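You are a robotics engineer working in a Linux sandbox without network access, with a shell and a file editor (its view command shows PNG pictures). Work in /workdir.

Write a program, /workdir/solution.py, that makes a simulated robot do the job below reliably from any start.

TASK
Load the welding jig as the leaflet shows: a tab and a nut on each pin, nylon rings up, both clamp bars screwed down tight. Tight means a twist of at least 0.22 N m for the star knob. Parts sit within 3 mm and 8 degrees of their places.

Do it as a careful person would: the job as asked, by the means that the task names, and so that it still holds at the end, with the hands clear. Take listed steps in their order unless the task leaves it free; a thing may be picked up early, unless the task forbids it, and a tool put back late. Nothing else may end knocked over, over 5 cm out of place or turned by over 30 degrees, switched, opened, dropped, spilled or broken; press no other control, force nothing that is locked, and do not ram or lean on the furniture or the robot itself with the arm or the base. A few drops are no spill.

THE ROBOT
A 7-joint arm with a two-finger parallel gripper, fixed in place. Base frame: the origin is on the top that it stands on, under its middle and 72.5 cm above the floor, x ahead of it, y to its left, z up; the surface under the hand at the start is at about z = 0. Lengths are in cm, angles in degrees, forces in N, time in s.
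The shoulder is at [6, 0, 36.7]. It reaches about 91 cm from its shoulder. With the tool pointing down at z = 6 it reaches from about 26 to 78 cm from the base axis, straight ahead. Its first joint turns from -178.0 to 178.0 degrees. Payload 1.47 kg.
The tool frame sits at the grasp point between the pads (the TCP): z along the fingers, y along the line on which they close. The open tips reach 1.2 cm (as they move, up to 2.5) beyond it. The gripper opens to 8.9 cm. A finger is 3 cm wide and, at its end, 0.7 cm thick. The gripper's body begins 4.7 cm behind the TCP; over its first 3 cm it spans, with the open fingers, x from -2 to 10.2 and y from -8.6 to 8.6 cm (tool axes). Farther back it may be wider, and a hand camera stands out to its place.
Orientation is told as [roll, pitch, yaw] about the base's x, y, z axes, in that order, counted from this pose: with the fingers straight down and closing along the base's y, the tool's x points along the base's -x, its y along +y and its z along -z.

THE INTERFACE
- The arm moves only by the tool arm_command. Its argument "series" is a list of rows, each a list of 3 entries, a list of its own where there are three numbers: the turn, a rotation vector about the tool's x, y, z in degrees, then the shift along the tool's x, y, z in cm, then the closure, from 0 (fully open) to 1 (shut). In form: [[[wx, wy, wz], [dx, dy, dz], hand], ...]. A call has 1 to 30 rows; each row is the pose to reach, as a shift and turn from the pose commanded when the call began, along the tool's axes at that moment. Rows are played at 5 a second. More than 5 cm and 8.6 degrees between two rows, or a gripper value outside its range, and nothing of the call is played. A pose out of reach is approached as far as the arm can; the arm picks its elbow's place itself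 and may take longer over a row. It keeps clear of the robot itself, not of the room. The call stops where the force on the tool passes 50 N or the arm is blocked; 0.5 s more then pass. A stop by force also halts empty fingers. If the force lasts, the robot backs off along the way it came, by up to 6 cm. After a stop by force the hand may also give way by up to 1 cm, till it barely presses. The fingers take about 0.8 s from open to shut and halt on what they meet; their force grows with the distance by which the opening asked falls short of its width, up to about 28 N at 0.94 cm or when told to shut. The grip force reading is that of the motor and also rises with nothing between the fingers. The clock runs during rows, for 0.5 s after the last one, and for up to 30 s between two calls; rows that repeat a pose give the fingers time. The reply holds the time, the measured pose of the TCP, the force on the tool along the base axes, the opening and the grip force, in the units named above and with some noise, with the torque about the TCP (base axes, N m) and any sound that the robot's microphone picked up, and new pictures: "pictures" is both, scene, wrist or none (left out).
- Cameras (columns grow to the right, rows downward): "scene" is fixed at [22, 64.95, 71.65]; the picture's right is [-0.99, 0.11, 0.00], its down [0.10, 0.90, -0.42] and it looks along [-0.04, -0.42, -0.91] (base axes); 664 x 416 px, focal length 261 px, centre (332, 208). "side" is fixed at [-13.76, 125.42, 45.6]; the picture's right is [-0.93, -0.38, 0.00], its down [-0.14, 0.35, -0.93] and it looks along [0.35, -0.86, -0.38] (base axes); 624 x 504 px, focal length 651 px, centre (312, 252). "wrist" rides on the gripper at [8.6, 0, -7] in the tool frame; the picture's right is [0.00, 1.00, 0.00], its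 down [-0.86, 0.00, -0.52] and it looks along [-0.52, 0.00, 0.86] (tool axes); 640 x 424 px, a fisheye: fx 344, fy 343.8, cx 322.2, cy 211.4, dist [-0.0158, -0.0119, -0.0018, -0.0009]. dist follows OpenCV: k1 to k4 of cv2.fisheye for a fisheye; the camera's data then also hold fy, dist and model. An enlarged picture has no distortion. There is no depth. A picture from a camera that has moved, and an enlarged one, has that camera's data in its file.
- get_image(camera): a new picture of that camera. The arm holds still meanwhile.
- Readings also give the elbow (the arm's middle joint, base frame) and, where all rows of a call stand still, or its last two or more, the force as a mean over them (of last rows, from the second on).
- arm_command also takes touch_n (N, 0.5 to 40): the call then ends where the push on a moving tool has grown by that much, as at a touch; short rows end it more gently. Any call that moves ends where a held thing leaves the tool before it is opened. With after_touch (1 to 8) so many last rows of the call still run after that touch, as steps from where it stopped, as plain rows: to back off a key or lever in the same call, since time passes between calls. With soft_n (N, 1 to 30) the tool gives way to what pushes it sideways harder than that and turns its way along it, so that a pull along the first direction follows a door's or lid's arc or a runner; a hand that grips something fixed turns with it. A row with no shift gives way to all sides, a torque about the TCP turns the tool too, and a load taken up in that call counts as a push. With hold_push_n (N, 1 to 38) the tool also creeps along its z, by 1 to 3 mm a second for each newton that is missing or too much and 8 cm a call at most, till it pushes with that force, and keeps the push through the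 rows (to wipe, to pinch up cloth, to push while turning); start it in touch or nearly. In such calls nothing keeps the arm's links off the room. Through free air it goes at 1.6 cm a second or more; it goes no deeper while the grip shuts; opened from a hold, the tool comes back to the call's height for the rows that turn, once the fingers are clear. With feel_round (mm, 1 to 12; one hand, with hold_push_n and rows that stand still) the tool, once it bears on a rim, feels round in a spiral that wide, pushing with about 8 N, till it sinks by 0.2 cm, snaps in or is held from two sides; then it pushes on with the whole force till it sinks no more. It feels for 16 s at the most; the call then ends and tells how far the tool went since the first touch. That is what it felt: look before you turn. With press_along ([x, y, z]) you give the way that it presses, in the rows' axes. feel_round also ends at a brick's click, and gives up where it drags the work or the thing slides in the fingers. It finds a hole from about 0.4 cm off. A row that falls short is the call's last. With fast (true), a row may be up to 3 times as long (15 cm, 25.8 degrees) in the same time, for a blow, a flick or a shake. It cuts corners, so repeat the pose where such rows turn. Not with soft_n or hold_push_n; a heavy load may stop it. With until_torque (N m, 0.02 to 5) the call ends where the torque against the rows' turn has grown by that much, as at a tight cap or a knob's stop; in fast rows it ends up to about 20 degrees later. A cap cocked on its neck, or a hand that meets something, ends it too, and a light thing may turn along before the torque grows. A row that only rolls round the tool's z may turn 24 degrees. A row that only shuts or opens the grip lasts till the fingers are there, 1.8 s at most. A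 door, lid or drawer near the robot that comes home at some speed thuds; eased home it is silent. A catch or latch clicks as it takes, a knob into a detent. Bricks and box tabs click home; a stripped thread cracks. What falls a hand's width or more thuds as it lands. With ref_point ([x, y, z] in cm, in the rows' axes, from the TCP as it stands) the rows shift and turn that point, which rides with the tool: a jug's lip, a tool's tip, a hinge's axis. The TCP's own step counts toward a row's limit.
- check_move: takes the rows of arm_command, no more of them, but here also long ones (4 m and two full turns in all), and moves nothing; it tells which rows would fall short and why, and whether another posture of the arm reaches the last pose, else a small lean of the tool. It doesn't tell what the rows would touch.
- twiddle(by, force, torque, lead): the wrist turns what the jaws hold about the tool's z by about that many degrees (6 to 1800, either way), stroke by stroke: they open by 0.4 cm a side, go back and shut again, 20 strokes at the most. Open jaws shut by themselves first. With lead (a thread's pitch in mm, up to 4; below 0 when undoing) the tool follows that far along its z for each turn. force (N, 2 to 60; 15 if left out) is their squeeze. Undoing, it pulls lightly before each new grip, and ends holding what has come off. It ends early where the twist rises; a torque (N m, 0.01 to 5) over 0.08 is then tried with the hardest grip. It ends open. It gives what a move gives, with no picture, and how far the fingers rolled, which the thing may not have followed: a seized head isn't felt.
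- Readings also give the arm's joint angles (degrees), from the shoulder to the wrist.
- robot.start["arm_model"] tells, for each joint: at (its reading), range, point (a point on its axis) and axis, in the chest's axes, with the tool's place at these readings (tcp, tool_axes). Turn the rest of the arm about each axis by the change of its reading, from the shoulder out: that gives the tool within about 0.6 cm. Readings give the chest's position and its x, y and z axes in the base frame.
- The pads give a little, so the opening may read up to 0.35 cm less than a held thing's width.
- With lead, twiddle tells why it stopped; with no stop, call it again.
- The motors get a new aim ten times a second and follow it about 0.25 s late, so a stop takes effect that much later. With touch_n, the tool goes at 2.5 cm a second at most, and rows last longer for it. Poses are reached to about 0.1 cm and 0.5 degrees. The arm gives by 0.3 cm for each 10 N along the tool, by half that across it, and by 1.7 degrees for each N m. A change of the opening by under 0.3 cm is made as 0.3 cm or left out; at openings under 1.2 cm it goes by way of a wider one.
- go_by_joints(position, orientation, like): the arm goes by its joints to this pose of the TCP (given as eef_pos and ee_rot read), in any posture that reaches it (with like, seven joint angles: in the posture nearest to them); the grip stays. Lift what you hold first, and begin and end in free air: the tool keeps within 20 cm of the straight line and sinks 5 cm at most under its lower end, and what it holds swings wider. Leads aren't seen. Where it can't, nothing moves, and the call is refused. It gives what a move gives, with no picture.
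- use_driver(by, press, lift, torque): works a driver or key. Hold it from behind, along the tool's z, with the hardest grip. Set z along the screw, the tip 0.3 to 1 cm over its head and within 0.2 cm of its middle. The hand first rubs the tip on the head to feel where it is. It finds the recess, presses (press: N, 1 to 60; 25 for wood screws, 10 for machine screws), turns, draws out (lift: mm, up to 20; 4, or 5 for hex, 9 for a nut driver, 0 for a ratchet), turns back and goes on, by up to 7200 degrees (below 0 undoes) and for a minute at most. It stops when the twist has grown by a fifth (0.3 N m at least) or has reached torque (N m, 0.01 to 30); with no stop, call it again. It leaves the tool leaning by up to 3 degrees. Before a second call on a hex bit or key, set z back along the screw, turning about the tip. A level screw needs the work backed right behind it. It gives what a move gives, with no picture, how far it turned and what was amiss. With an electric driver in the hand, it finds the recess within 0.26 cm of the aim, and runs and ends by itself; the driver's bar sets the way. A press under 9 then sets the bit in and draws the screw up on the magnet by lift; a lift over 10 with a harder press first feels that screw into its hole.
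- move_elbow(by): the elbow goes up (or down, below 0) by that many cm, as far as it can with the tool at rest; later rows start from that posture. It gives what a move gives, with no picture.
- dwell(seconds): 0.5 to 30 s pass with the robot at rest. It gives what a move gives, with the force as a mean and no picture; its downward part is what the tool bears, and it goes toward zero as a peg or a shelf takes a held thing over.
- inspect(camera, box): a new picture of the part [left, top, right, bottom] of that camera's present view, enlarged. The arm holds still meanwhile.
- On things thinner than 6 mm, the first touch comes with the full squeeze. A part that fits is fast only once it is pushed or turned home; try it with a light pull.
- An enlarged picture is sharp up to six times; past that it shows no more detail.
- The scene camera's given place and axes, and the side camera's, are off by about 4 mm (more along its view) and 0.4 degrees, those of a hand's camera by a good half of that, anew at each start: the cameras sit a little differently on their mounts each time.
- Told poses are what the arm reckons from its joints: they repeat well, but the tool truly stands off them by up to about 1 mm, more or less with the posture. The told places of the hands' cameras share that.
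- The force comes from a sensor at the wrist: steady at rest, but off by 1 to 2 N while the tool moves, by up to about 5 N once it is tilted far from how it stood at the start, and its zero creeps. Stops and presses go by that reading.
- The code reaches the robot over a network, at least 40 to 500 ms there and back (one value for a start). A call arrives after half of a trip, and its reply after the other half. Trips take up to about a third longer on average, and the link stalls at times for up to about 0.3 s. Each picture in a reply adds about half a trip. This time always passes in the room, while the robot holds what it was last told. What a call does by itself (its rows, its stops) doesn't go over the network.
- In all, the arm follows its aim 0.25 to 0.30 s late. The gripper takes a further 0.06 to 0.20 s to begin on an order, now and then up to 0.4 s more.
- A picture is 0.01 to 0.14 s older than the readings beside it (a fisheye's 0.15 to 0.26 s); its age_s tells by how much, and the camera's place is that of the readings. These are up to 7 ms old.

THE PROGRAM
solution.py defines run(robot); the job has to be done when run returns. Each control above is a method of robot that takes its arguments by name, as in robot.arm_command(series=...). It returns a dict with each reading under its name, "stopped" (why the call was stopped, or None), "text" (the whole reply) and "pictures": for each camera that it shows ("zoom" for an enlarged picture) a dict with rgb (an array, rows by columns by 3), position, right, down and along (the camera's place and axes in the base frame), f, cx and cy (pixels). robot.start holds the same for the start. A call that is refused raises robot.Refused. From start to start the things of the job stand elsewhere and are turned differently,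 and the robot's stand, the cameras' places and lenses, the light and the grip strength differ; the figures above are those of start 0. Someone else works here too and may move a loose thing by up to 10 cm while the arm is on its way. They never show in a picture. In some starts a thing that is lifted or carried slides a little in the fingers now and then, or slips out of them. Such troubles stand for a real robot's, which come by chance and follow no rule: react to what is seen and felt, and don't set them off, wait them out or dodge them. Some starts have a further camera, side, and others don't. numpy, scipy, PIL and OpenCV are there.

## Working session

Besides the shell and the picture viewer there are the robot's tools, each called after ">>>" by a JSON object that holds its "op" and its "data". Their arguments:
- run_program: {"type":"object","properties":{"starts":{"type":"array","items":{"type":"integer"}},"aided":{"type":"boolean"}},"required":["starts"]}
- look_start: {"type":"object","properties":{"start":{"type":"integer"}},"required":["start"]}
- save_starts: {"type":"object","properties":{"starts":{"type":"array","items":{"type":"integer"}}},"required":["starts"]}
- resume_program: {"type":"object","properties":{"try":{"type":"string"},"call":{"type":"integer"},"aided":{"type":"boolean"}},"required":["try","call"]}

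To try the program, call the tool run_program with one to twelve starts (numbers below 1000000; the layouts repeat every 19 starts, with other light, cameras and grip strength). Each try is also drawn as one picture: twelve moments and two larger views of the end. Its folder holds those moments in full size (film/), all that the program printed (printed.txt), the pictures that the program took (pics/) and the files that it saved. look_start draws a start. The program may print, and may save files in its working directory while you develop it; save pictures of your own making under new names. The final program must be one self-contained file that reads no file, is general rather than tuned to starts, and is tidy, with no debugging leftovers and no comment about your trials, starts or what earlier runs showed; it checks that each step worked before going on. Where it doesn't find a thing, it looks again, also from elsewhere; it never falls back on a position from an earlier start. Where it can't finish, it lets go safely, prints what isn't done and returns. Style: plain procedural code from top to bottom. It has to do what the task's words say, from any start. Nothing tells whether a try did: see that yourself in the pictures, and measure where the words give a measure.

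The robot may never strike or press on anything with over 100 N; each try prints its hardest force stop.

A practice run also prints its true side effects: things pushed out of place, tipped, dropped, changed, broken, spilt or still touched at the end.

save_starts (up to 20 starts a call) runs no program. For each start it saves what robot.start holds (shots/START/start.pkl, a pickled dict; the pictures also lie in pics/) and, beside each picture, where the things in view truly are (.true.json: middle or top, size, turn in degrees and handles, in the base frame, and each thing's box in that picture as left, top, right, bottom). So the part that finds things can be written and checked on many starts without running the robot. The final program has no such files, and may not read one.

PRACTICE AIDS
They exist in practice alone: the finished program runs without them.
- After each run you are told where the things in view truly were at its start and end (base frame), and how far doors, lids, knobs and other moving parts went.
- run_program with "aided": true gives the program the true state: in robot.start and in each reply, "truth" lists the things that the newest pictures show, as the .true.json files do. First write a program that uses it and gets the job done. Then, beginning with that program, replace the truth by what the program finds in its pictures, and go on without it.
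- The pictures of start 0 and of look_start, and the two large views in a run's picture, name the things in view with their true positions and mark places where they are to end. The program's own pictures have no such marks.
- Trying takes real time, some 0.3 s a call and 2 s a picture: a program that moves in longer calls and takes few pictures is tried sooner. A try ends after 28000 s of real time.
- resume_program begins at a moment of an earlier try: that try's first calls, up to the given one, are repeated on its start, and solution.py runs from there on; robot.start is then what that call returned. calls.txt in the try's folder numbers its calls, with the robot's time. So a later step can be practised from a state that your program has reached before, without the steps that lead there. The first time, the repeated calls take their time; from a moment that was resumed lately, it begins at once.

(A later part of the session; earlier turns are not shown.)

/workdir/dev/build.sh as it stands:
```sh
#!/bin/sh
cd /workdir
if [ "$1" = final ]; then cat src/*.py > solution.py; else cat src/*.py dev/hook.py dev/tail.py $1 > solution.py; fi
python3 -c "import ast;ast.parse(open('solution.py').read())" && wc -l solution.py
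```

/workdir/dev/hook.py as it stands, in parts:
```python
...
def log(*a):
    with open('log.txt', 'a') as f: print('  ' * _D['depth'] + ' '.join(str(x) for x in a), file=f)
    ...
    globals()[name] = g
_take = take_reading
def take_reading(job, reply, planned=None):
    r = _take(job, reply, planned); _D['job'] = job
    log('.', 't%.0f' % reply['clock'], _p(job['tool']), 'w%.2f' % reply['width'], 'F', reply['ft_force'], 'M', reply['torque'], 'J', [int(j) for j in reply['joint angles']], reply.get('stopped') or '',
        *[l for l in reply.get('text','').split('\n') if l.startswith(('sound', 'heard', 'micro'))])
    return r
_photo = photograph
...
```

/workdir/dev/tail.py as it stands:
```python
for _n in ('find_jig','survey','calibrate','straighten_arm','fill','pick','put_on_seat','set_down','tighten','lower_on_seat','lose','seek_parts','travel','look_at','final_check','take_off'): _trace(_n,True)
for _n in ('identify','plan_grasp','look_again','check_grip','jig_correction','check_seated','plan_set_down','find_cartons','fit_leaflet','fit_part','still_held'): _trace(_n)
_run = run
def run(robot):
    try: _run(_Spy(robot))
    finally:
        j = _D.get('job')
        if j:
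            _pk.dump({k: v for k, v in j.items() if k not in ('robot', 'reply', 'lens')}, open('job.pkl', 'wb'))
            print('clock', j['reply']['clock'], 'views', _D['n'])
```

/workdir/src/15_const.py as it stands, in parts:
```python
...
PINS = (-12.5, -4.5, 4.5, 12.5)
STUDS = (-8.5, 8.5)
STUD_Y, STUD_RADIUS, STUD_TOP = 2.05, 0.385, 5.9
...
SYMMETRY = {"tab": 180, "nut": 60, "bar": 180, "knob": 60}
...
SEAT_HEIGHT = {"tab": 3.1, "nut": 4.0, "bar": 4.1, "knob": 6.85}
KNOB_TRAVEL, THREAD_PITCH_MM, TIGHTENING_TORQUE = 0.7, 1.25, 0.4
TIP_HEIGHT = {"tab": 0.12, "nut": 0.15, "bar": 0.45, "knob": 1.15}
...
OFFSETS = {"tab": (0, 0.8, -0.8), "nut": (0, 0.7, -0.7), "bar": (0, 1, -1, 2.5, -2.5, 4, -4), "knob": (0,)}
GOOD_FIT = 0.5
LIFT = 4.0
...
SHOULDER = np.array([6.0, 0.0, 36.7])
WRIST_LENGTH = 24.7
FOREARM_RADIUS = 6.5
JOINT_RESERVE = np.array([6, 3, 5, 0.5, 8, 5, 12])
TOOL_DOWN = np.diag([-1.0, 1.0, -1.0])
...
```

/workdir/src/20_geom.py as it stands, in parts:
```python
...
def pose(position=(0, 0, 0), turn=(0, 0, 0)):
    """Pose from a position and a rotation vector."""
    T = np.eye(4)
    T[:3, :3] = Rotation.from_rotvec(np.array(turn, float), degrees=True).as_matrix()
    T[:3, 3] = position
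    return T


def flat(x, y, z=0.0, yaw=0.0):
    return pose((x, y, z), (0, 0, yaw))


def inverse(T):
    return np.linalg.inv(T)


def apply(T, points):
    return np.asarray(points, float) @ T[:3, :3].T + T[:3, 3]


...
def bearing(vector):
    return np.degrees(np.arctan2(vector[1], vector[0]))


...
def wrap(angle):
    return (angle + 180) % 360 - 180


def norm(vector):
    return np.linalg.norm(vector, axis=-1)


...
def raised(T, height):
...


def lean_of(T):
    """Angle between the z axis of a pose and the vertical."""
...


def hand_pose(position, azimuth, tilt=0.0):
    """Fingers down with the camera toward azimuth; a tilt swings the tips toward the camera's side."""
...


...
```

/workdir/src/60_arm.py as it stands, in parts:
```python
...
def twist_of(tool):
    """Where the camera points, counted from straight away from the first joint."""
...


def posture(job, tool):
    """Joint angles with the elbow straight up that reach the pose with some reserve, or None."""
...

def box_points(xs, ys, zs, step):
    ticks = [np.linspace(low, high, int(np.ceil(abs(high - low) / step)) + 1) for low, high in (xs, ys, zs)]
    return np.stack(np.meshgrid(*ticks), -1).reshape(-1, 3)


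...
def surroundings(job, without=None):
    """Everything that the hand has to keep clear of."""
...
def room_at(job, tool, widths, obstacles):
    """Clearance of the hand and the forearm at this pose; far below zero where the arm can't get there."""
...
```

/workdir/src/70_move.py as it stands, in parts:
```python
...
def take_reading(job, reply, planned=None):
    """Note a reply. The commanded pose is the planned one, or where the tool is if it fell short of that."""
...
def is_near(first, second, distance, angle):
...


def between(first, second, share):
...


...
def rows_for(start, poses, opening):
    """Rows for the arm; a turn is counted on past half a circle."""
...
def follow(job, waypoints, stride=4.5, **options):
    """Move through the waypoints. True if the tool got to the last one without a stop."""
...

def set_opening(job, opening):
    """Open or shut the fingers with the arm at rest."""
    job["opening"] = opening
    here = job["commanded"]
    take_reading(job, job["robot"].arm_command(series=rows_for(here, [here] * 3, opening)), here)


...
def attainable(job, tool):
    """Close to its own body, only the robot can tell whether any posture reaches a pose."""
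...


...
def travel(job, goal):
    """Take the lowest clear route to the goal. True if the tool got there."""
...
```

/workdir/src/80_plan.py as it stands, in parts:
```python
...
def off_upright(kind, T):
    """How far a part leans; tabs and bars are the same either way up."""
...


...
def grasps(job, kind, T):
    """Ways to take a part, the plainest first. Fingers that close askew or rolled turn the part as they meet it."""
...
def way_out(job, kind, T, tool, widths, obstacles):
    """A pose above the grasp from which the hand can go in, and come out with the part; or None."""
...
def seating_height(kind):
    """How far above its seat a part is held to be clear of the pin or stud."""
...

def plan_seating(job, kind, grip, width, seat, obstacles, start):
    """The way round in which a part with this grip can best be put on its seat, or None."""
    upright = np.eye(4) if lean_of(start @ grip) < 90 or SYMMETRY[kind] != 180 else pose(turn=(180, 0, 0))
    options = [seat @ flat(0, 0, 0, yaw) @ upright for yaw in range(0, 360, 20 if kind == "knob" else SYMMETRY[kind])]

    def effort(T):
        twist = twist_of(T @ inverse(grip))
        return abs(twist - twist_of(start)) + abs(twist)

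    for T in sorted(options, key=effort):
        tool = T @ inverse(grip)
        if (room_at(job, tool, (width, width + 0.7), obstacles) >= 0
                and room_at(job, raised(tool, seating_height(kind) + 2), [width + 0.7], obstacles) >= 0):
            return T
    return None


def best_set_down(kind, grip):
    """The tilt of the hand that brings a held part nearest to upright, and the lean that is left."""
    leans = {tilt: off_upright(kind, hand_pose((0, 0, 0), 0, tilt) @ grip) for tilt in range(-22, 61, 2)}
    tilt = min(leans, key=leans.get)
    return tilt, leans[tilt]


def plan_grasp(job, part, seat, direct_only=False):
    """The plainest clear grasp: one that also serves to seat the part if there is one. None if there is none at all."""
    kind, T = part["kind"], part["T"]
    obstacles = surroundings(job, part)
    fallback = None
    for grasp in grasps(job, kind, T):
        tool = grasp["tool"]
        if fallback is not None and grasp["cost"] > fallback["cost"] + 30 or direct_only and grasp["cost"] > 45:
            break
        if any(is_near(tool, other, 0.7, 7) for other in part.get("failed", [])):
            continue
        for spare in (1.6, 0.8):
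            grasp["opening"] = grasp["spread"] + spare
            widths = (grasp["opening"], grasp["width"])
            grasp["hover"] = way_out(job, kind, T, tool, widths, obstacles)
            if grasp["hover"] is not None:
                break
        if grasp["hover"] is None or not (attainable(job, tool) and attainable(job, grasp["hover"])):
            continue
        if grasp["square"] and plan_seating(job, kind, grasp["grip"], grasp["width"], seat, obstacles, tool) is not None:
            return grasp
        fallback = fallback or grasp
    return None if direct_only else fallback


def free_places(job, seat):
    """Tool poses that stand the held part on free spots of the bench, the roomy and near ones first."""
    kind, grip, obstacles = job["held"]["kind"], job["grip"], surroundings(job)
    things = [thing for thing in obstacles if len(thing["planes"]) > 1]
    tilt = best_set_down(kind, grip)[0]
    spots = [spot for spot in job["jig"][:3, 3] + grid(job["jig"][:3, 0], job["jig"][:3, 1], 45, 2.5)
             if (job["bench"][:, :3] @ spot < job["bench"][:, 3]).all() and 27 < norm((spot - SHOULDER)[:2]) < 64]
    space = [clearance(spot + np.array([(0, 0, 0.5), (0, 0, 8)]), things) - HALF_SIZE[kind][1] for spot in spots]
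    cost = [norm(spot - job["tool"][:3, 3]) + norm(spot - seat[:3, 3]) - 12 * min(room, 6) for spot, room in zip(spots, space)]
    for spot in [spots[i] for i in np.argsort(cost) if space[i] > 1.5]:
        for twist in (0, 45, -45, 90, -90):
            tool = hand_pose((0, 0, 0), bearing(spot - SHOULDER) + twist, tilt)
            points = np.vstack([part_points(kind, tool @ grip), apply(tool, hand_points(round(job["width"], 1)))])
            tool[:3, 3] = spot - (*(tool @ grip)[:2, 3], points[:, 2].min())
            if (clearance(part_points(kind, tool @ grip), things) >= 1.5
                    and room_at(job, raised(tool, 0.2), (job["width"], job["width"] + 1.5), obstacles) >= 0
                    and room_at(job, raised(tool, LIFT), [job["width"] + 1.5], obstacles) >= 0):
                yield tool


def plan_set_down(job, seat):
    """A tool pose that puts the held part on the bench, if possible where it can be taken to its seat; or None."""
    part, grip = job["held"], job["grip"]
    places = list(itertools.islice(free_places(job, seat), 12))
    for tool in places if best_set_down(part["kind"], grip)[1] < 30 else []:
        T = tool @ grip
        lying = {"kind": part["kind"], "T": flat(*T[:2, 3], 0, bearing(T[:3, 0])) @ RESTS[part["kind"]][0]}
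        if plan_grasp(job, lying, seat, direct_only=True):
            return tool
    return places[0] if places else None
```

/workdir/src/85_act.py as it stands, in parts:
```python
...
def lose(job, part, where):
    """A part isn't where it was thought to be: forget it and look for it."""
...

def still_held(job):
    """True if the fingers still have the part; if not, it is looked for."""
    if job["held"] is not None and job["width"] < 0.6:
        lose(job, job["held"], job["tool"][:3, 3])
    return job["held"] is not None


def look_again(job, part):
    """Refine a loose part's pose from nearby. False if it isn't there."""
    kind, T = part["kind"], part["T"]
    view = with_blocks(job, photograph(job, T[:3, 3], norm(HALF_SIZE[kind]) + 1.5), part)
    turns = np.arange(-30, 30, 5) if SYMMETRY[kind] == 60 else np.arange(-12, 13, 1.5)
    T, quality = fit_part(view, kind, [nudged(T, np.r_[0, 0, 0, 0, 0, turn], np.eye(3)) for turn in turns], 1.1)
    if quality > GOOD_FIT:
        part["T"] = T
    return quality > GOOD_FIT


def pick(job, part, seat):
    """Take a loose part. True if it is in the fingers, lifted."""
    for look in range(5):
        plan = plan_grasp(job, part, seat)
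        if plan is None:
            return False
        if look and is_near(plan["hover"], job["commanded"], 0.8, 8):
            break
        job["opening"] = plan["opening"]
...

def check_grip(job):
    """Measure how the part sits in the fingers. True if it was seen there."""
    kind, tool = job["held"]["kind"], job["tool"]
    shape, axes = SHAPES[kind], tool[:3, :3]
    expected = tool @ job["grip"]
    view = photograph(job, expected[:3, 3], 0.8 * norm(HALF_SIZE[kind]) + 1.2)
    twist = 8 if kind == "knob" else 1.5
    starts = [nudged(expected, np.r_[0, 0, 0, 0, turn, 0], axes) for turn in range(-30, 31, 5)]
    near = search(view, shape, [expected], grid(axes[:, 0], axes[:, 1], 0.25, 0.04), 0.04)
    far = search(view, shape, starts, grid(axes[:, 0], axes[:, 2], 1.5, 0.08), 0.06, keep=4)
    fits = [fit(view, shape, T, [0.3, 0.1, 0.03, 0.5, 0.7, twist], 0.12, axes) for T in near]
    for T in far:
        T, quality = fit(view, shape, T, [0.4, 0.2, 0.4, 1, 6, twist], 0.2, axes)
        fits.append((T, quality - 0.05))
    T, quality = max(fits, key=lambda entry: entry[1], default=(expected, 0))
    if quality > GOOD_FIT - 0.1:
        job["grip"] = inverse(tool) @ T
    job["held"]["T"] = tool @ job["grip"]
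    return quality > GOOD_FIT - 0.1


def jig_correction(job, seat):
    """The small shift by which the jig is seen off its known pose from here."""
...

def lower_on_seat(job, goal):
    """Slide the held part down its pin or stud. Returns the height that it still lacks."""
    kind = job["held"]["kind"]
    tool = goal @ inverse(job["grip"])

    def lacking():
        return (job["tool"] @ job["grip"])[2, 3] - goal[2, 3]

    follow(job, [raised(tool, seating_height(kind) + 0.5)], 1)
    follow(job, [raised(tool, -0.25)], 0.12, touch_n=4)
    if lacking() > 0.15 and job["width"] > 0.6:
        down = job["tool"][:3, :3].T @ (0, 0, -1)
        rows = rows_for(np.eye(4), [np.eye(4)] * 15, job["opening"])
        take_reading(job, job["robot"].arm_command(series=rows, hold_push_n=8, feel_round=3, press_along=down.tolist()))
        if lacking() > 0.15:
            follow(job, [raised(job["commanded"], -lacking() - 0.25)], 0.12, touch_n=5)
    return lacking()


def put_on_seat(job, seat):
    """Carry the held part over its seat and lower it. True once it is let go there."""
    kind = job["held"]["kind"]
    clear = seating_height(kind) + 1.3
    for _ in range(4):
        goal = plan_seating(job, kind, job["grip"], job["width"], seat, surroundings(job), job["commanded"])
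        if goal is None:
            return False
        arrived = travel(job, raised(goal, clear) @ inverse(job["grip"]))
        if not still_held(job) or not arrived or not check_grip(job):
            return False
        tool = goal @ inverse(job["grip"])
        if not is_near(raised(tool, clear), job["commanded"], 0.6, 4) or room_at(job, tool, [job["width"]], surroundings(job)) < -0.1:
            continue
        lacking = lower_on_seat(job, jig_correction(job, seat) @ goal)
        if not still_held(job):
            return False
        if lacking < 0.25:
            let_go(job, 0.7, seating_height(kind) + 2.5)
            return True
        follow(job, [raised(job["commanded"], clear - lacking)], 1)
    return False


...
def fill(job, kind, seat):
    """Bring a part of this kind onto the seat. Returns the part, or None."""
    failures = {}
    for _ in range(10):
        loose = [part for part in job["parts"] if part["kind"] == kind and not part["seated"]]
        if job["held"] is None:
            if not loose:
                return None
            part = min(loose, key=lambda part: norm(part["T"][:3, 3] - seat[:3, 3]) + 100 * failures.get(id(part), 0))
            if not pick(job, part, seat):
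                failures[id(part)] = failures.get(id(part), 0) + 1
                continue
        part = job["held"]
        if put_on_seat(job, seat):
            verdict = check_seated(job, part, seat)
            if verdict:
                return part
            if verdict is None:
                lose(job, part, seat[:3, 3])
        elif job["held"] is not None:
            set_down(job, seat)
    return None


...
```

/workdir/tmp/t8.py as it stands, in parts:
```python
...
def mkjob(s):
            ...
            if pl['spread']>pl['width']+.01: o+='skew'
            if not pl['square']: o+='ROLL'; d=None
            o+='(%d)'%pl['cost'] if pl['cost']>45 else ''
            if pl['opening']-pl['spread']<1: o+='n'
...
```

View /workdir/runs/012_start7/film.png

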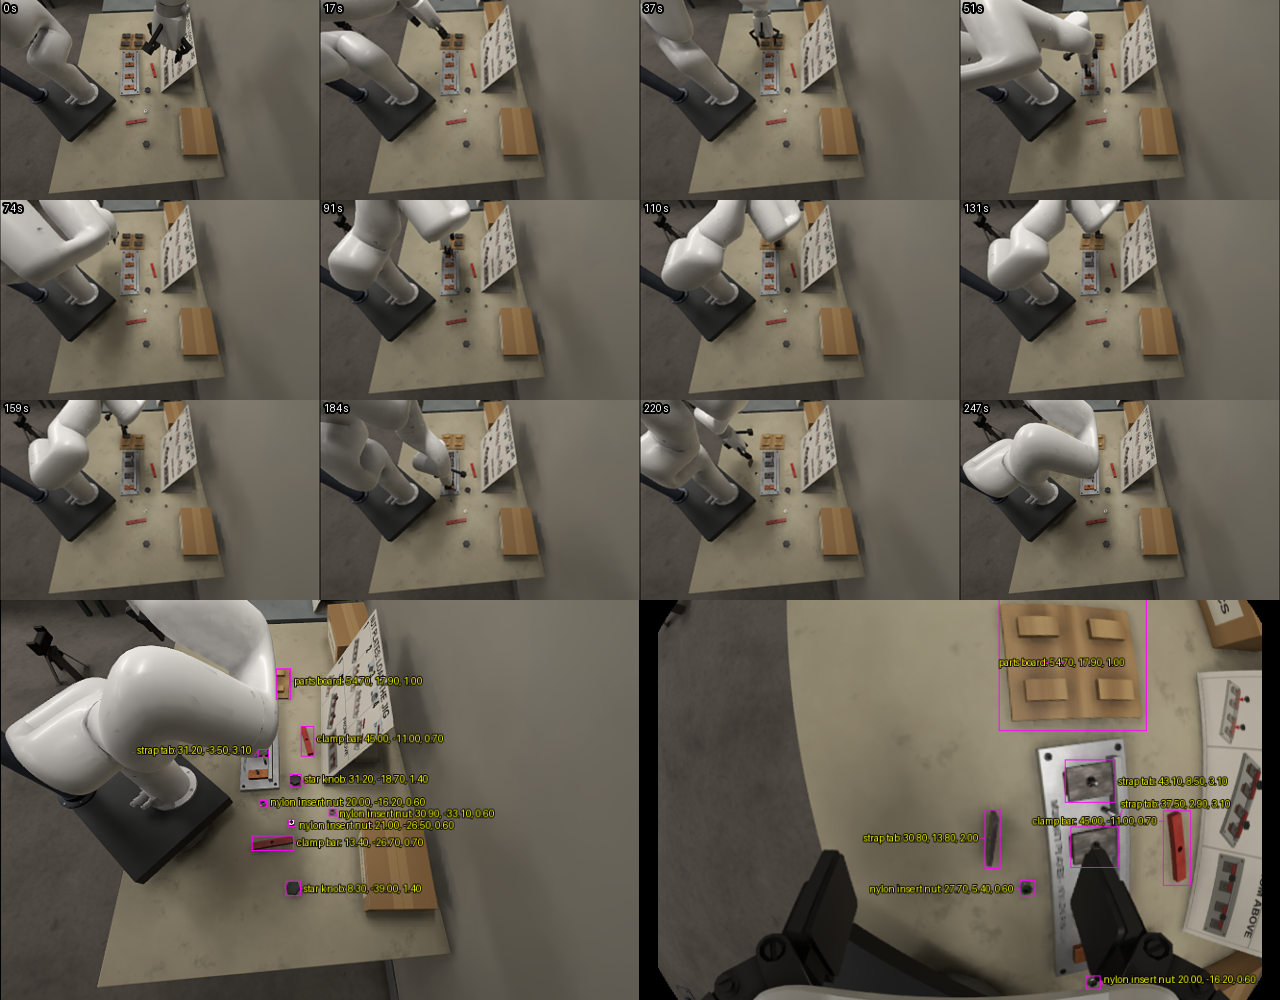

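```bash
cd /workdir && cat > dev/brief.py <<'E'
import sys,re
# compact view of a log: python3 dev/brief.py run [from-pattern-count]
L=open(f'runs/{sys.argv[1]}/log.txt').read().split('\n')
skip=('still_held','fit_part','* view','< travel  => True','> travel','< look_at','plan_grasp')
a=int(sys.argv[2]) if len(sys.argv)>2 else 0; b=int(sys.argv[3]) if len(sys.argv)>3 else len(L)
for i,l in enumerate(L):
    if not a<=i<b or any(s in l for s in skip): continue
    l=re.sub(r'stopped in row (\d+): the force on the tool changed.*',r'TOUCH\1',l)
    print(i,re.sub(r'^( +)',lambda m:' '*(len(m.group(1))//2),l)[:190])
E
grep -n "> fill\|> tighten" runs/012_start2/log.txt | cut -c1-60; grep -A6 "> lower_on_seat" runs/012_start2/log.txt | grep -v "^--\|still_held" | sed 's/stopped in row \([0-9]*\): the force.*/TOUCH\1/; s/^ *//' | cut -c1-170 | head -80
```

```text
99:> fill tab [50.24 15.50 3.10 | az -45.0 lean 0.0]
163:> fill tab [44.58 9.84 3.10 | az -45.0 lean 0.0]
199:> fill tab [38.22 3.48 3.10 | az -45.0 lean 0.0]
235:> fill tab [32.57 -2.18 3.10 | az -45.0 lean 0.0]
272:> fill nut [50.24 15.50 4.00 | az -135.0 lean 0.0]
308:> fill nut [44.58 9.84 4.00 | az -135.0 lean 0.0]
344:> fill nut [38.22 3.48 4.00 | az -135.0 lean 0.0]
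381:> fill nut [32.57 -2.18 4.00 | az -135.0 lean 0.0]
417:> fill bar [48.86 11.22 4.10 | az -135.0 lean 0.0]
454:> fill bar [36.84 -0.80 4.10 | az -135.0 lean 0.0]
491:> fill knob [48.86 11.22 6.85 | az -135.0 lean 0.0]
541:> tighten <knob [48.87 11.15 6.80 | az -115.8 lean 0.2]>
554:> fill knob [36.84 -0.80 6.85 | az -135.0 lean 0.0]
590:> tighten <knob [36.92 -0.80 6.89 | az -134.8 lean 3.2]>
> lower_on_seat [50.25 15.52 3.12 | az 135.0 lean 0.0]
. t78 [50.14 15.58 7.58 | az 135.0 lean 0.6] w4.00 F [-0.2, 0.3, -0.4] M [-0.04, -0.03, 0.01] J [0, 28, 17, 128, -20, 25, -100] 
. t84 [50.12 15.55 4.91 | az 135.0 lean 0.6] w4.00 F [-0.1, 0.5, 0.9] M [-0.04, 0.0, 0.0] J [2, 33, 15, 127, -23, 22, -98] TOUCH25
< lower_on_seat  => 0.01 
. t85 [50.12 15.54 4.91 | az 135.0 lean 0.6] w4.64 F [-0.2, 0.3, 0.6] M [-0.04, -0.04, 0.0] J [2, 33, 15, 127, -23, 22, -98] 
. t87 [50.08 15.60 9.62 | az 135.0 lean 0.6] w4.64 F [0.2, 0.1, 0.2] M [0.0, 0.02, 0.0] J [-1, 25, 19, 128, -19, 28, -101] 
> lower_on_seat [44.58 9.89 3.08 | az 135.0 lean 0.0]
. t102 [44.44 9.88 7.56 | az 135.4 lean 0.7] w4.00 F [-0.1, -0.1, -0.4] M [0.02, 0.0, 0.0] J [-6, 20, 17, 143, -21, 17, -104] 
. t108 [44.41 9.89 4.92 | az 135.4 lean 0.5] w4.00 F [-0.3, 0.3, 1.1] M [-0.02, 0.01, 0.0] J [-3, 25, 13, 142, -25, 14, -101] TOUCH25
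< lower_on_seat  => 0.05 
. t109 [44.40 9.88 4.92 | az 135.4 lean 1.1] w4.64 F [-0.2, 0.3, 0.2] M [-0.03, -0.02, 0.0] J [-3, 25, 13, 142, -26, 13, -101] 
. t111 [44.38 9.88 9.57 | az 135.4 lean 1.1] w4.64 F [0.0, 0.6, 0.0] M [-0.08, -0.01, 0.0] J [-9, 16, 21, 144, -18, 20, -107] 
> lower_on_seat [38.22 3.52 3.14 | az 135.0 lean 0.0]
. t127 [38.20 3.45 7.67 | az 134.9 lean 1.0] w4.00 F [0.0, -0.3, -0.7] M [0.05, -0.01, 0.01] J [-16, 11, 17, 158, -22, 10, -112] 
. t133 [38.13 3.48 4.95 | az 134.9 lean 0.9] w4.00 F [-0.5, 0.2, 0.8] M [0.05, 0.0, -0.01] J [-8, 18, 7, 156, -31, 5, -104] TOUCH25
< lower_on_seat  => 0.01 
. t135 [38.22 3.48 4.94 | az 134.9 lean 0.9] w4.64 F [-0.5, 0.0, 0.3] M [0.01, -0.08, 0.0] J [-8, 18, 7, 156, -31, 5, -104] 
. t136 [38.23 3.48 9.63 | az 134.9 lean 0.9] w4.64 F [0.2, -0.1, 0.4] M [0.02, 0.02, 0.0] J [-21, 6, 25, 159, -13, 14, -118] 
> lower_on_seat [32.56 -2.19 3.08 | az -45.0 lean 0.0]
. t157 [32.57 -2.16 7.52 | az -44.9 lean 0.5] w4.00 F [-0.3, 0.2, -1.0] M [-0.02, -0.05, 0.0] J [3, 5, -6, 168, 7, 6, 34] 
. t162 [32.59 -2.15 4.89 | az -44.9 lean 0.5] w4.00 F [-0.9, 0.4, 0.4] M [0.02, -0.01, -0.01] J [-2, 13, 1, 167, 13, 0, 30] TOUCH24
< lower_on_seat  => 0.03 
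. t164 [32.60 -2.25 4.88 | az -44.9 lean 0.5] w4.64 F [0.0, 0.0, 0.3] M [0.02, 0.0, 0.0] J [-3, 13, 1, 166, 13, 0, 30] 
. t166 [32.60 -2.25 9.57 | az -45.0 lean 0.5] w4.64 F [-0.1, -0.1, 0.1] M [0.02, -0.02, -0.01] J [5, -1, -10, 169, 0, 12, 39] 
> lower_on_seat [50.29 15.51 4.01 | az 45.0 lean 0.0]
. t182 [50.26 15.63 8.16 | az 45.2 lean 0.1] w1.64 F [-0.4, 0.1, 0.0] M [-0.01, -0.08, 0.0] J [11, 26, 7, 128, -7, 25, -20] 
. t187 [50.23 15.59 5.98 | az 45.2 lean 0.1] w1.64 F [-1.3, -0.4, 3.2] M [0.01, 0.0, -0.01] J [12, 30, 6, 127, -8, 22, -19] 
< lower_on_seat  => -0.12 
. t188 [50.21 15.58 5.90 | az 45.7 lean 0.1] w2.36 F [-0.5, -0.3, 2.3] M [0.01, -0.06, -0.02] J [12, 30, 6, 127, -8, 22, -20] 
. t190 [50.26 15.58 9.96 | az 45.7 lean 0.1] w2.36 F [0.0, 0.2, 0.1] M [-0.02, -0.01, -0.01] J [11, 24, 8, 128, -6, 27, -21] 
> lower_on_seat [44.62 9.82 3.99 | az 45.0 lean 0.0]
. t206 [44.70 10.11 8.34 | az 46.0 lean 10.4] w1.64 F [-0.1, 0.0, -0.2] M [0.0, -0.01, 0.0] J [9, 21, 6, 134, -13, 33, -18] 
. t210 [44.70 10.05 6.23 | az 46.0 lean 10.4] w1.64 F [-0.7, -0.2, 0.6] M [0.02, -0.07, -0.01] J [10, 24, 5, 134, -14, 30, -17] TOUCH20
< lower_on_seat  => -0.10 
. t212 [44.70 10.05 6.22 | az 46.0 lean 10.4] w2.29 F [-0.6, -0.3, 0.3] M [0.06, -0.09, -0.01] J [10, 25, 5, 134, -14, 30, -17] 
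. t213 [44.66 10.14 10.36 | az 46.0 lean 10.4] w2.29 F [-0.3, -0.1, 0.2] M [0.02, -0.04, -0.01] J [9, 18, 6, 135, -12, 36, -19] 
> lower_on_seat [38.25 3.44 4.00 | az 45.0 lean 0.0]
. t230 [38.36 3.49 8.44 | az -14.6 lean 0.6] w1.64 F [-0.3, 0.1, -0.1] M [-0.02, -0.05, 0.0] J [8, 9, -2, 158, -1, 12, 22] 
. t232 [38.32 3.51 7.46 | az -14.6 lean 0.6] w1.64 F [-0.4, 0.1, 0.1] M [-0.03, -0.01, -0.01] J [8, 11, -2, 158, -1, 10, 22] TOUCH11
. t241 [38.21 3.46 6.08 | az -14.0 lean 0.6] w1.64 F [-0.6, 0.9, 0.0] M [0.02, -0.01, -0.02] J [6, 14, 0, 158, 0, 6, 20] stopped in row 15: it sank and bears again, or is
< lower_on_seat  => -0.22 
. t242 [38.21 3.46 6.07 | az -14.1 lean 0.6] w2.36 F [-0.1, -0.2, -0.2] M [0.03, -0.02, -0.01] J [6, 14, 0, 158, 0, 6, 20] 
> lower_on_seat [32.57 -2.19 3.96 | az 45.0 lean 0.0]
. t260 [32.65 -2.14 8.21 | az -15.0 lean 0.1] w1.64 F [-0.5, 0.1, 0.0] M [-0.01, -0.08, -0.01] J [0, 2, -5, 169, 1, 8, 9] 
. t265 [32.64 -2.15 6.12 | az -15.0 lean 0.1] w1.64 F [-0.6, 0.0, 0.2] M [-0.02, -0.06, 0.0] J [-1, 9, -1, 168, 4, 2, 7] TOUCH20
< lower_on_seat  => -0.05 
. t266 [32.65 -2.15 6.11 | az -15.0 lean 0.5] w2.36 F [-0.1, -0.1, 0.3] M [0.01, -0.03, -0.01] J [0, 9, -2, 167, 4, 3, 7] 
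. t268 [32.56 -2.19 10.19 | az -15.0 lean 0.5] w2.36 F [-0.4, -0.3, 0.1] M [0.05, -0.06, -0.01] J [2, -3, -7, 169, -2, 14, 12] 
> lower_on_seat [48.91 11.22 4.10 | az -135.0 lean 0.0]
. t290 [48.72 11.20 9.23 | az 44.9 lean 0.3] w1.80 F [-0.7, 0.0, -1.4] M [-0.01, -0.1, 0.0] J [-4, 22, 17, 134, -16, 24, -18] 
. t296 [48.80 11.26 6.30 | az 45.0 lean 0.3] w1.80 F [-0.2, 0.0, -1.5] M [0.0, -0.02, -0.02] J [-1, 27, 14, 133, -19, 21, -15] TOUCH27
< lower_on_seat  => 0.01 
. t297 [48.81 11.25 6.31 | az 45.4 lean 0.3] w2.48 F [-0.3, 0.1, 0.4] M [-0.03, -0.05, -0.01] J [-1, 27, 14, 133, -19, 21, -16] 
. t299 [48.74 11.23 11.23 | az 45.5 lean 0.3] w2.48 F [-0.5, 0.1, 0.2] M [-0.02, -0.08, -0.01] J [-5, 19, 19, 134, -14, 27, -20] 
> lower_on_seat [36.82 -0.81 4.07 | az -135.0 lean 0.0]
. t321 [36.76 -0.80 9.35 | az -135.0 lean 0.4] w1.80 F [-0.2, 0.3, -1.7] M [-0.05, -0.03, -0.01] J [22, 4, -21, 161, 9, 13, 126] 
. t327 [36.77 -0.84 6.45 | az -135.0 lean 0.4] w1.80 F [-0.3, 0.1, -1.8] M [0.0, -0.06, -0.02] J [15, 13, -11, 160, 23, 7, 116] TOUCH27
< lower_on_seat  => 0.05 
. t328 [36.77 -0.82 6.41 | az -135.0 lean 0.4] w2.48 F [-0.4, 0.0, 0.1] M [0.0, -0.06, -0.01] J [15, 13, -11, 160, 23, 7, 116] 
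. t330 [36.77 -0.84 11.40 | az -135.0 lean 0.4] w2.48 F [-0.9, -0.2, 0.1] M [0.03, -0.15, -0.03] J [24, 0, -25, 162, 0, 18, 133] 
> lower_on_seat [48.92 11.14 6.84 | az 65.0 lean 0.0]
. t355 [48.75 11.19 10.25 | az 16.6 lean 19.6] w3.56 F [-0.1, -0.2, 0.3] M [0.03, -0.05, -0.02] J [53, 38, -41, 113, 27, 60, -21] 
. t357 [48.71 11.22 9.44 | az 16.1 lean 19.6] w3.56 F [-0.8, 0.2, 0.7] M [-0.03, -0.08, -0.01] J [52, 39, -41, 113, 28, 59, -21] TOUCH9
< lower_on_seat  => 0.05 
. t358 [48.71 11.21 9.44 | az 16.1 lean 19.6] w4.25 F [-0.4, -0.3, 0.1] M [0.04, -0.07, -0.02] J [52, 39, -41, 113, 28, 59, -21] 
. t360 [48.67 11.22 12.31 | az 16.1 lean 19.6] w4.25 F [-0.4, -0.7, 0.5] M [0.1, -0.07, -0.03] J [54, 35, -42, 113, 25, 62, -19] 
> lower_on_seat [36.88 -0.82 6.84 | az 105.0 lean 0.0]
. t551 [36.88 -0.79 10.02 | az -7.3 lean 0.2] w3.56 F [-0.2, -0.1, 0.1] M [0.0, -0.03, -0.02] J [19, 3, -20, 161, 3, 15, 3] 
. t553 [36.86 -0.77 9.13 | az -7.3 lean 0.2] w3.56 F [-1.0, 1.0, 0.4] M [-0.03, 0.01, 0.0] J [19, 5, -18, 161, 7, 13, 0] TOUCH9
< lower_on_seat  => 0.02 
. t555 [36.87 -0.78 9.13 | az -7.3 lean 0.2] w4.19 F [-0.1, 0.2, 0.3] M [-0.04, -0.01, -0.02] J [19, 5, -18, 161, 8, 13, 0] 
. t556 [36.88 -0.80 12.08 | az -7.3 lean 0.3] w4.19 F [0.3, 0.0, 0.6] M [0.0, 0.05, -0.02] J [19, -2, -21, 162, -2, 20, 7] 
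```

```bash
cd /workdir && n=$(grep -n "> tighten" runs/012_start2/log.txt | head -1 | cut -d: -f1); python3 dev/brief.py 012_start2 $((n-8)) $((n+20)); grep "jig_correction\|check_seated" runs/012_start2/log.txt | cut -c1-170
```

```text
534   . t358 [48.71 11.21 9.44 | az 16.1 lean 19.6] w4.25 F [-0.4, -0.3, 0.1] M [0.04, -0.07, -0.02] J [52, 39, -41, 113, 28, 59, -21] 
535   . t360 [48.67 11.22 12.31 | az 16.1 lean 19.6] w4.25 F [-0.4, -0.7, 0.5] M [0.1, -0.07, -0.03] J [54, 35, -42, 113, 25, 62, -19] 
536  < put_on_seat  => True 
538  - check_seated <knob [48.91 11.18 6.89 | az 64.8 lean 0.2]> [48.86 11.22 6.85 | az -135.0 lean 0.0] => True 
539 < fill  => <knob [48.87 11.15 6.80 | az -115.8 lean 0.2]> (2.2s)
540 > tighten <knob [48.87 11.15 6.80 | az -115.8 lean 0.2]> [48.86 11.22 6.85 | az -135.0 lean 0.0]
542   . t362 [48.85 11.14 13.06 | az 16.2 lean 0.4] w5.04 F [-0.8, 0.1, 0.1] M [-0.02, -0.11, -0.02] J [61, 22, -45, 133, 29, 33, -23] 
544  . t365 [48.91 11.14 9.06 | az 16.2 lean 0.4] w5.04 F [-0.6, 0.2, -0.1] M [-0.03, -0.08, -0.01] J [56, 29, -39, 132, 38, 29, -29] 
545  . t408 [48.79 11.19 8.88 | az -163.9 lean 0.4] w5.20 F [-0.7, 0.2, 0.3] M [-0.03, -0.1, -0.03] J [62, 31, -44, 131, 44, 31, 147] 
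546  . t459 [48.80 11.25 8.72 | az -163.6 lean 0.3] w5.20 F [-0.8, -0.1, 0.5] M [0.0, -0.12, -0.02] J [54, 28, -36, 132, 36, 29, 152] 
547  . t510 [48.88 11.25 8.52 | az -163.4 lean 0.7] w5.20 F [-0.3, 0.1, 0.4] M [-0.03, -0.04, -0.02] J [50, 27, -32, 132, 34, 28, 153] 
548  . t532 [48.91 11.21 8.53 | az -18.5 lean 0.7] w5.20 F [-0.2, -0.1, 0.3] M [0.01, -0.02, -0.01] J [19, 22, -4, 134, 6, 23, 28] the twist at the wrist rose to the torque asked for
549  . t533 [48.90 11.23 12.53 | az -18.5 lean 0.6] w5.20 F [-0.3, 0.2, 0.5] M [-0.03, -0.04, -0.02] J [20, 16, -5, 134, 4, 29, 29] 
551  - check_seated <knob [48.87 11.15 6.80 | az -115.8 lean 0.2]> [48.86 11.22 6.15 | az -135.0 lean 0.0] => True 
552 < tighten  => True 
553 > fill knob [36.84 -0.80 6.85 | az -135.0 lean 0.0]
554  > pick <knob [15.33 -24.02 1.35 | az 22.0 lean 0.0]> [36.84 -0.80 6.85 | az -135.0 lean 0.0]
557    . t538 [15.25 -23.95 7.57 | az -90.2 lean 0.1] w5.20 F [0.0, 0.5, 0.5] M [-0.08, 0.01, -0.01] J [-26, 5, -34, 169, 26, 6, 3] 
    - jig_correction [50.24 15.50 3.10 | az -45.0 lean 0.0] => [0.01 0.01 0.02 | az 0.0 lean 0.0] 
  - check_seated <tab [50.24 15.51 3.14 | az 134.9 lean 0.2]> [50.24 15.50 3.10 | az -45.0 lean 0.0] => True 
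    - jig_correction [44.58 9.84 3.10 | az -45.0 lean 0.0] => [0.00 0.05 -0.02 | az 0.0 lean 0.0] 
  - check_seated <tab [44.58 9.89 3.13 | az 135.2 lean 0.4]> [44.58 9.84 3.10 | az -45.0 lean 0.0] => True 
    - jig_correction [38.22 3.48 3.10 | az -45.0 lean 0.0] => [0.00 0.04 0.04 | az 0.0 lean 0.0] 
  - check_seated <tab [38.21 3.47 3.15 | az 134.9 lean 0.1]> [38.22 3.48 3.10 | az -45.0 lean 0.0] => True 
    - jig_correction [32.57 -2.18 3.10 | az -45.0 lean 0.0] => [-0.01 -0.01 -0.02 | az 0.0 lean 0.0] 
  - check_seated <tab [32.57 -2.13 3.10 | az -45.0 lean 0.1]> [32.57 -2.18 3.10 | az -45.0 lean 0.0] => True 
    - jig_correction [50.24 15.50 4.00 | az -135.0 lean 0.0] => [0.06 0.01 0.01 | az 0.0 lean 0.0] 
  - check_seated <nut [50.27 15.53 3.88 | az 44.8 lean 0.0]> [50.24 15.50 4.00 | az -135.0 lean 0.0] => True 
    - jig_correction [44.58 9.84 4.00 | az -135.0 lean 0.0] => [0.04 -0.03 -0.01 | az 0.0 lean 0.0] 
  - check_seated <nut [44.62 9.82 3.90 | az 45.2 lean 0.1]> [44.58 9.84 4.00 | az -135.0 lean 0.0] => True 
    - jig_correction [38.22 3.48 4.00 | az -135.0 lean 0.0] => [0.03 -0.04 -0.00 | az 0.0 lean 0.0] 
  - check_seated <nut [38.11 3.42 3.78 | az 45.6 lean 0.5]> [38.22 3.48 4.00 | az -135.0 lean 0.0] => True 
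    - jig_correction [32.57 -2.18 4.00 | az -135.0 lean 0.0] => [0.01 -0.01 -0.04 | az 0.0 lean 0.0] 
  - check_seated <nut [32.62 -2.19 3.91 | az 44.8 lean 0.3]> [32.57 -2.18 4.00 | az -135.0 lean 0.0] => True 
    - jig_correction [48.86 11.22 4.10 | az -135.0 lean 0.0] => [0.05 0.00 -0.00 | az 0.0 lean 0.0] 
  - check_seated <bar [48.94 11.27 4.11 | az -135.1 lean 0.1]> [48.86 11.22 4.10 | az -135.0 lean 0.0] => True 
    - jig_correction [36.84 -0.80 4.10 | az -135.0 lean 0.0] => [-0.02 -0.01 -0.03 | az 0.0 lean 0.0] 
  - check_seated <bar [36.81 -0.85 4.12 | az -135.0 lean 0.1]> [36.84 -0.80 4.10 | az -135.0 lean 0.0] => True 
    - jig_correction [48.86 11.22 6.85 | az -135.0 lean 0.0] => [0.06 -0.08 -0.01 | az 0.0 lean 0.0] 
  - check_seated <knob [48.91 11.18 6.89 | az 64.8 lean 0.2]> [48.86 11.22 6.85 | az -135.0 lean 0.0] => True 
  - check_seated <knob [48.87 11.15 6.80 | az -115.8 lean 0.2]> [48.86 11.22 6.15 | az -135.0 lean 0.0] => True 
    - jig_correction [36.84 -0.80 6.85 | az -135.0 lean 0.0] => [0.03 -0.02 -0.01 | az 0.0 lean 0.0] 
  - check_seated <knob [36.82 -0.82 6.86 | az 105.2 lean 0.2]> [36.84 -0.80 6.85 | az -135.0 lean 0.0] => True 
  - check_seated <knob [36.92 -0.80 6.89 | az -134.8 lean 3.2]> [36.84 -0.80 6.15 | az -135.0 lean 0.0] => True 
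```

```bash
cd /workdir && cat > tmp/t10.py <<'E'
src=open('tmp/t8.py').read().split("if __name__")[0]; exec(src)
for s in range(19):
    job=mkjob(s); J=job['jig']; o=[]
    for nm,P in (('pin',[(x,0,3) for x in PINS]),('stud',[(x,STUD_Y,3) for x in STUDS])):
        P=apply(J,P); r=norm((P-SHOULDER)[:,:2]); p=P[r.argmin()]
        j=posture(job,hand_pose((*p[:2],5 if nm=='pin' else 9),bearing(p-SHOULDER)))
        o.append('%s r %.1f..%.1f jigy-out %4d J %s'%(nm,r.min(),r.max(),wrap(bearing(J[:3,1])-bearing(p-SHOULDER)),None if j is None else j.round().astype(int)[[1,3,5]]))
    print(s,*o)
E
timeout 100 python3 tmp/t10.py; grep -h "t532\|t408" runs/012_start2/calls.txt | head -3; tail -12 runs/012_start2/calls.txt | cut -c1-300
```

```text
0 pin r 36.6..59.4 jigy-out  -58 J [ 21 149  10] stud r 41.1..56.4 jigy-out  -59 J [ 18 141  21]
1 pin r 34.1..56.3 jigy-out  -54 J [ 19 154   7] stud r 38.5..53.4 jigy-out  -55 J [ 15 146  19]
2 pin r 26.2..46.6 jigy-out  -40 J [ 13 169  -1] stud r 30.4..44.0 jigy-out  -44 J [  5 162  12]
3 pin r 27.4..49.9 jigy-out  -54 J [ 14 166   0] stud r 31.9..46.9 jigy-out  -55 J [  7 160  14]
4 pin r 28.9..47.1 jigy-out  -31 J [ 15 164   2] stud r 32.8..44.9 jigy-out  -35 J [  8 158  14]
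5 pin r 30.4..52.5 jigy-out   52 J [ 16 161   3] stud r 34.8..49.5 jigy-out   53 J [ 10 154  16]
6 pin r 26.8..46.9 jigy-out  -39 J [ 13 168  -1] stud r 31.0..44.4 jigy-out  -43 J [  6 161  13]
7 pin r 21.7..37.9 jigy-out  -18 J [ 10 176  -7] stud r 25.1..35.9 jigy-out  -25 J [ -2 172  10]
8 pin r 18.7..34.1 jigy-out   11 J None stud r 21.8..32.0 jigy-out   20 J [ -7 179   8]
9 pin r 28.3..49.6 jigy-out  -47 J [ 15 165   1] stud r 32.6..46.9 jigy-out  -49 J [  8 158  14]
10 pin r 18.3..32.5 jigy-out   -6 J None stud r 21.1..30.6 jigy-out  -16 J [ -8 180   8]
11 pin r 28.8..50.1 jigy-out  -47 J [ 15 164   1] stud r 33.2..47.4 jigy-out  -49 J [  8 157  14]
12 pin r 35.7..59.3 jigy-out  -64 J [ 20 151   9] stud r 40.2..56.0 jigy-out  -64 J [ 17 143  20]
13 pin r 34.1..56.1 jigy-out  -52 J [ 19 154   7] stud r 38.6..53.3 jigy-out  -53 J [ 15 146  19]
14 pin r 30.6..48.9 jigy-out   33 J [ 16 160   3] stud r 34.6..46.8 jigy-out   36 J [ 10 154  15]
15 pin r 32.4..54.8 jigy-out  -55 J [ 18 157   5] stud r 36.8..51.8 jigy-out  -56 J [ 13 150  17]
16 pin r 38.2..60.9 jigy-out  -57 J [ 23 146  12] stud r 42.7..57.9 jigy-out  -58 J [ 20 138  22]
17 pin r 31.9..53.9 jigy-out  -52 J [ 17 158   5] stud r 36.3..51.0 jigy-out  -53 J [ 12 151  17]
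18 pin r 31.6..55.0 jigy-out  -61 J [ 17 158   5] stud r 36.1..51.8 jigy-out  -61 J [ 12 151  17]
297 556.4 s arm_command
298 556.4 s inspect
299 556.7 s check_move
300 558.9 s arm_command
301 561.7 s arm_command
302 604.2 s twiddle
303 655.2 s twiddle
304 706.7 s twiddle
305 729.1 s twiddle
306 730.5 s arm_command
307 730.6 s inspect
308 732.0 s arm_command
```

```bash
cd /workdir && python3 - <<'E'
def sub(f,a,b,n=1):
    s=open(f).read(); assert s.count(a)>=1,(f,a); open(f,'w').write(s.replace(a,b) if n==0 else s.replace(a,b,n))
sub('src/15_const.py','FOREARM_RADIUS = 6.5','FOREARM_RADIUS = 6.5\nEASY_FOLD = 166')
sub('src/15_const.py','GOOD_FIT','REGRASP_COST = 35\nGOOD_FIT')
sub('src/60_arm.py','''def box_points(''','''def strain(job, tool):
    """A cost for poses so near the robot that the elbow folds fully, where the arm moves less truly."""
    joints = posture(job, tool)
    return 100 if joints is None else 3 * max(0, joints[3] - EASY_FOLD)


def box_points(''')
s=open('src/80_plan.py').read()
i=s.index('def plan_seating'); j=s.index('def best_set_down')
s=s[:i]+'''def plan_seating(job, kind, grip, width, seat, obstacles, start):
    """The way round in which a part with this grip can best be put on its seat, or None."""
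    if off_upright(kind, hand_pose((0, 0, 0), 0, best_set_down(kind, grip)[0]) @ grip) > 12:
        return None
    upright = np.eye(4) if lean_of(start @ grip) < 90 or SYMMETRY[kind] != 180 else pose(turn=(180, 0, 0))
    options = []
    for yaw in range(0, 360, 20 if kind == "knob" else SYMMETRY[kind]):
        T = seat @ flat(0, 0, 0, yaw) @ upright
        tool = T @ inverse(grip)
        twist = twist_of(tool)
        options.append((0.1 * (abs(twist - twist_of(start)) + abs(twist)) + strain(job, tool), yaw, T, tool))
    for _, _, T, tool in sorted(options):
        if (room_at(job, tool, (width, width + 0.7), obstacles) >= 0
                and room_at(job, raised(tool, seating_height(kind) + 2), [width + 0.7], obstacles) >= 0):
            return T
    return None


'''+s[j:]
s=s.replace("range(-22, 61, 2)","range(-40, 61, 2)")
i=s.index('def plan_grasp'); j=s.index('def free_places')
s=s[:i]+'''def plan_grasp(job, part, seat, limit=np.inf):
    """The best clear grasp that costs less than the limit, counting what it takes to seat the part; or None."""
    kind, T = part["kind"], part["T"]
    obstacles = surroundings(job, part)
    best = None
    for grasp in grasps(job, kind, T):
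        tool = grasp["tool"]
        if grasp["cost"] >= limit:
            break
        if any(is_near(tool, other, 0.7, 7) for other in part.get("failed", [])):
            continue
        for spare in (1.6, 0.8):
            grasp["opening"] = grasp["spread"] + spare
            grasp["hover"] = way_out(job, kind, T, tool, (grasp["opening"], grasp["width"]), obstacles)
            if grasp["hover"] is not None:
                break
        else:
            continue
        goal = plan_seating(job, kind, grasp["grip"], grasp["width"], seat, obstacles, tool) if grasp["square"] else None
        grasp["direct"] = goal is not None
        grasp["cost"] += 0.5 * strain(job, tool) + (strain(job, goal @ inverse(grasp["grip"])) if grasp["direct"] else REGRASP_COST)
        if grasp["cost"] < limit and attainable(job, tool) and attainable(job, grasp["hover"]):
            best, limit = grasp, grasp["cost"]
    return best


'''+s[j:]
s=s.replace('''        if plan_grasp(job, lying, seat, direct_only=True):
''','''        if (plan_grasp(job, lying, seat, 50) or {}).get("direct"):
''')
open('src/80_plan.py','w').write(s)
sub('tmp/t8.py',"if not pl['square']: o+='ROLL'; d=None","if not pl['square']: o+='ROLL'\n            if not pl['direct']: d=None")
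E
timeout 550 python3 tmp/t8.py
```

```text
0 t0 t0 t-35 t20(60)S[  5. -13.] n0 n0 n0 n-10 b0 b0 k0 k0 4s
1 t0 t0 t20(60)S[ -2. -13.] t20(55)S[ -2. -13.] n0 n0 n0 n0 b-20 b0 k0 k-10 5s
2 t0 t0 t0 t0 n0 n-10 n0 n0 b0 b0 k-28 k0 2s
3 t0 t0 t0 t20 n0 n20 n-10 n0 b0 b-35skew(153) k0 k0 4s
4 t0 t0 t0 t0 n0 n0n n0 n-35 b0 b0 k0 k0 1s
5 t-10 t0 t-20 t-10 n0 n0 n0 n0 b0 b-35skew(127) k0 k0 10s
6 t0 t0 t0 t-20 n0 n0 n0 n-10 b0 b0 k0 k0 1s
7 t0 t0 t-10 t-10 n-10 n-10 n-10 n10 b0 b-10 k0 k-10 2s
8 t-20 t-10 t-10 t0 n-20 n-20 n0 n0 b-10 b0 k-20 k0 5s
9 t0 t0 t0 t-20 n0 n0 n0 n0 b0 b-10 k0 k0 1s
10 t0 t0 t-20 t-20 n0 n0 n-10 n-28 b0 b-20 k0 k-20 9s
11 t0 t10 t20 tab:NONE[ 74.5 -38.3] n0 n-10 n0 n0 b0 b0 k-10 k-28 2s
12 t0 t0 t20 t30(72)S[ -5. -13.] n0 n0 n0 n20 b-10 b-35skew(122) k0 k0 4s
13 t0 t0 t0 t30 n0 n0 n0 n0 b0 b-20 k0 k0 1s
14 t-20 t0 t-10 t0 n0 n0 n0 n30 b0 b0 k0 k0 1s
15 t0 t20 t0 t20(61)S[-15. -15.] n0 n0 n0 n0 b0 b0 k0 k-28 3s
16 t0 t20 t20(61)S[-10.  12.] t30(65)S[ 13. -15.] n0 n0 n0 n0 b0 b0 k0 k-10 6s
17 t0 t0 t0 t20 n0 n0 n-10 n0 b0 b0 k0 k-10 1s
18 t0 t0 t20(60)S[-15. -13.] t20(55)S[-17. -13.] n0 n0 n-10 n-35(46) b0 b0 k10 k-28 6s
```

```bash
cd /workdir && python3 - <<'E'
def sub(f,a,b,n=1):
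    s=open(f).read(); assert s.count(a)>=1,(f,a); open(f,'w').write(s.replace(a,b) if n==0 else s.replace(a,b,n))
sub('src/80_plan.py','''    if off_upright(kind, hand_pose((0, 0, 0), 0, best_set_down(kind, grip)[0]) @ grip) > 12:
        return None
''','')
sub('src/70_move.py','''def set_opening(''','''def home_in(job, tool, heights):
    """Come down on a pose in stages, each time making up for what the arm missed. Returns the last sideways miss."""
    for height in heights:
        follow(job, [raised(tool, height)], 0.5)
        job["commanded"] = job["tool"]
    return norm((job["tool"] - tool)[:2, 3])


def set_opening(''')
s=open('src/85_act.py').read()
i=s.index('def pick('); j=s.index('def check_grip')
s=s[:i]+'''def hover_over(job, part, seat):
    """Plan a grasp, go above it and look again, until plan and hand agree. Returns the plan, or None."""
    for look in range(6):
        plan = plan_grasp(job, part, seat)
        if plan is None:
            return None
        job["opening"] = plan["opening"]
        if look and is_near(plan["hover"], job["commanded"], 0.8, 8):
            return plan
        if not travel(job, plan["hover"]):
            part.setdefault("failed", []).append(plan["tool"])
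            return None
        if not look_again(job, part):
            lose(job, part, part["T"][:3, 3])
            return None
    return None


def pick(job, part, seat):
    """Take a loose part. True if it is in the fingers, lifted."""
    plan = hover_over(job, part, seat)
    if plan is None:
        return False
    follow(job, [plan["hover"]])
    follow(job, [between(plan["tool"], plan["hover"], 0.5)], 0.5, touch_n=5)
    job["commanded"] = job["tool"]
    if not job["reply"]["stopped"] and not follow(job, [plan["tool"]], 0.4, touch_n=5):
        follow(job, [raised(job["commanded"], 0.15)])
    if is_near(plan["tool"], job["tool"], 0.45, 3):
        set_opening(job, 0)
    if not plan["width"] - 0.45 < job["width"] < plan["spread"] + 0.4:
        part.setdefault("failed", []).append(plan["tool"])
        set_opening(job, plan["opening"])
        follow(job, [plan["hover"]], 2)
        return False
    job.update(held=part, grip=inverse(job["tool"]) @ plan["tool"] @ plan["grip"], direct=plan["direct"])
    part.update(seated=False, failed=[])
    follow(job, [plan["hover"]], 1.5)
    return still_held(job)


'''+s[j:]
i=s.index('def lower_on_seat'); j=s.index('def put_on_seat')
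s=s[:i]+'''def lower_on_seat(job, goal):
    """Slide the held part down its pin or stud. Returns the height that it still lacks."""
    kind = job["held"]["kind"]
    tool, entry = goal @ inverse(job["grip"]), seating_height(kind)

    def lacking():
        return (job["tool"] @ job["grip"])[2, 3] - goal[2, 3]

    if home_in(job, tool, (entry + 0.9, entry + 0.6, entry + 0.35)) > 0.25:
        return lacking()
    follow(job, [raised(tool, -0.25)], 0.12, touch_n=4)
    on_line = norm((job["tool"] - tool)[:2, 3]) < 0.25
    if lacking() > 0.15 and job["width"] > 0.6 and on_line and kind != "tab":
        down = job["tool"][:3, :3].T @ (0, 0, -1)
        rows = rows_for(np.eye(4), [np.eye(4)] * 15, job["opening"])
        take_reading(job, job["robot"].arm_command(series=rows, hold_push_n=8, feel_round=3, press_along=down.tolist()))
        if lacking() > 0.15:
            follow(job, [raised(job["commanded"], -lacking() - 0.25)], 0.12, touch_n=5)
    return lacking()


'''+s[j:]
s=s.replace('''        if put_on_seat(job, seat):''','''        if job["direct"] and put_on_seat(job, seat):''')
s=s.replace('''        lacking = lower_on_seat(job, jig_correction(job, seat) @ goal)''','''        off_fence = pose(-FENCE_GAP[kind] * job["jig"][:3, 1])
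        lacking = lower_on_seat(job, off_fence @ jig_correction(job, seat) @ goal)''')
open('src/85_act.py','w').write(s)
sub('src/15_const.py','KNOB_TRAVEL,','FENCE_GAP = {"tab": 0.06, "nut": 0, "bar": 0.02, "knob": 0}\nKNOB_TRAVEL,')
sub('dev/hook.py',"""*[l for l in reply.get('text','').split('\\n') if l.startswith(('sound', 'heard', 'micro'))])""","""'g%.0f' % reply['gripper_force'], *['KEY %s: %s' % (k, str(v)[:100]) for k, v in reply.items() if k not in _KNOWN])""")
sub('dev/hook.py',"_take = take_reading","_KNOWN = {'clock','eef_pos','ee_rot','ft_force','torque','width','gripper_force','joint angles','elbow','chest position','chest axes','stopped','text','pictures','truth','arm_model'}\n_take = take_reading")
sub('dev/tail.py',"'lower_on_seat',","'lower_on_seat','home_in',")
E
dev/build.sh
```

```text
1491 solution.py
```

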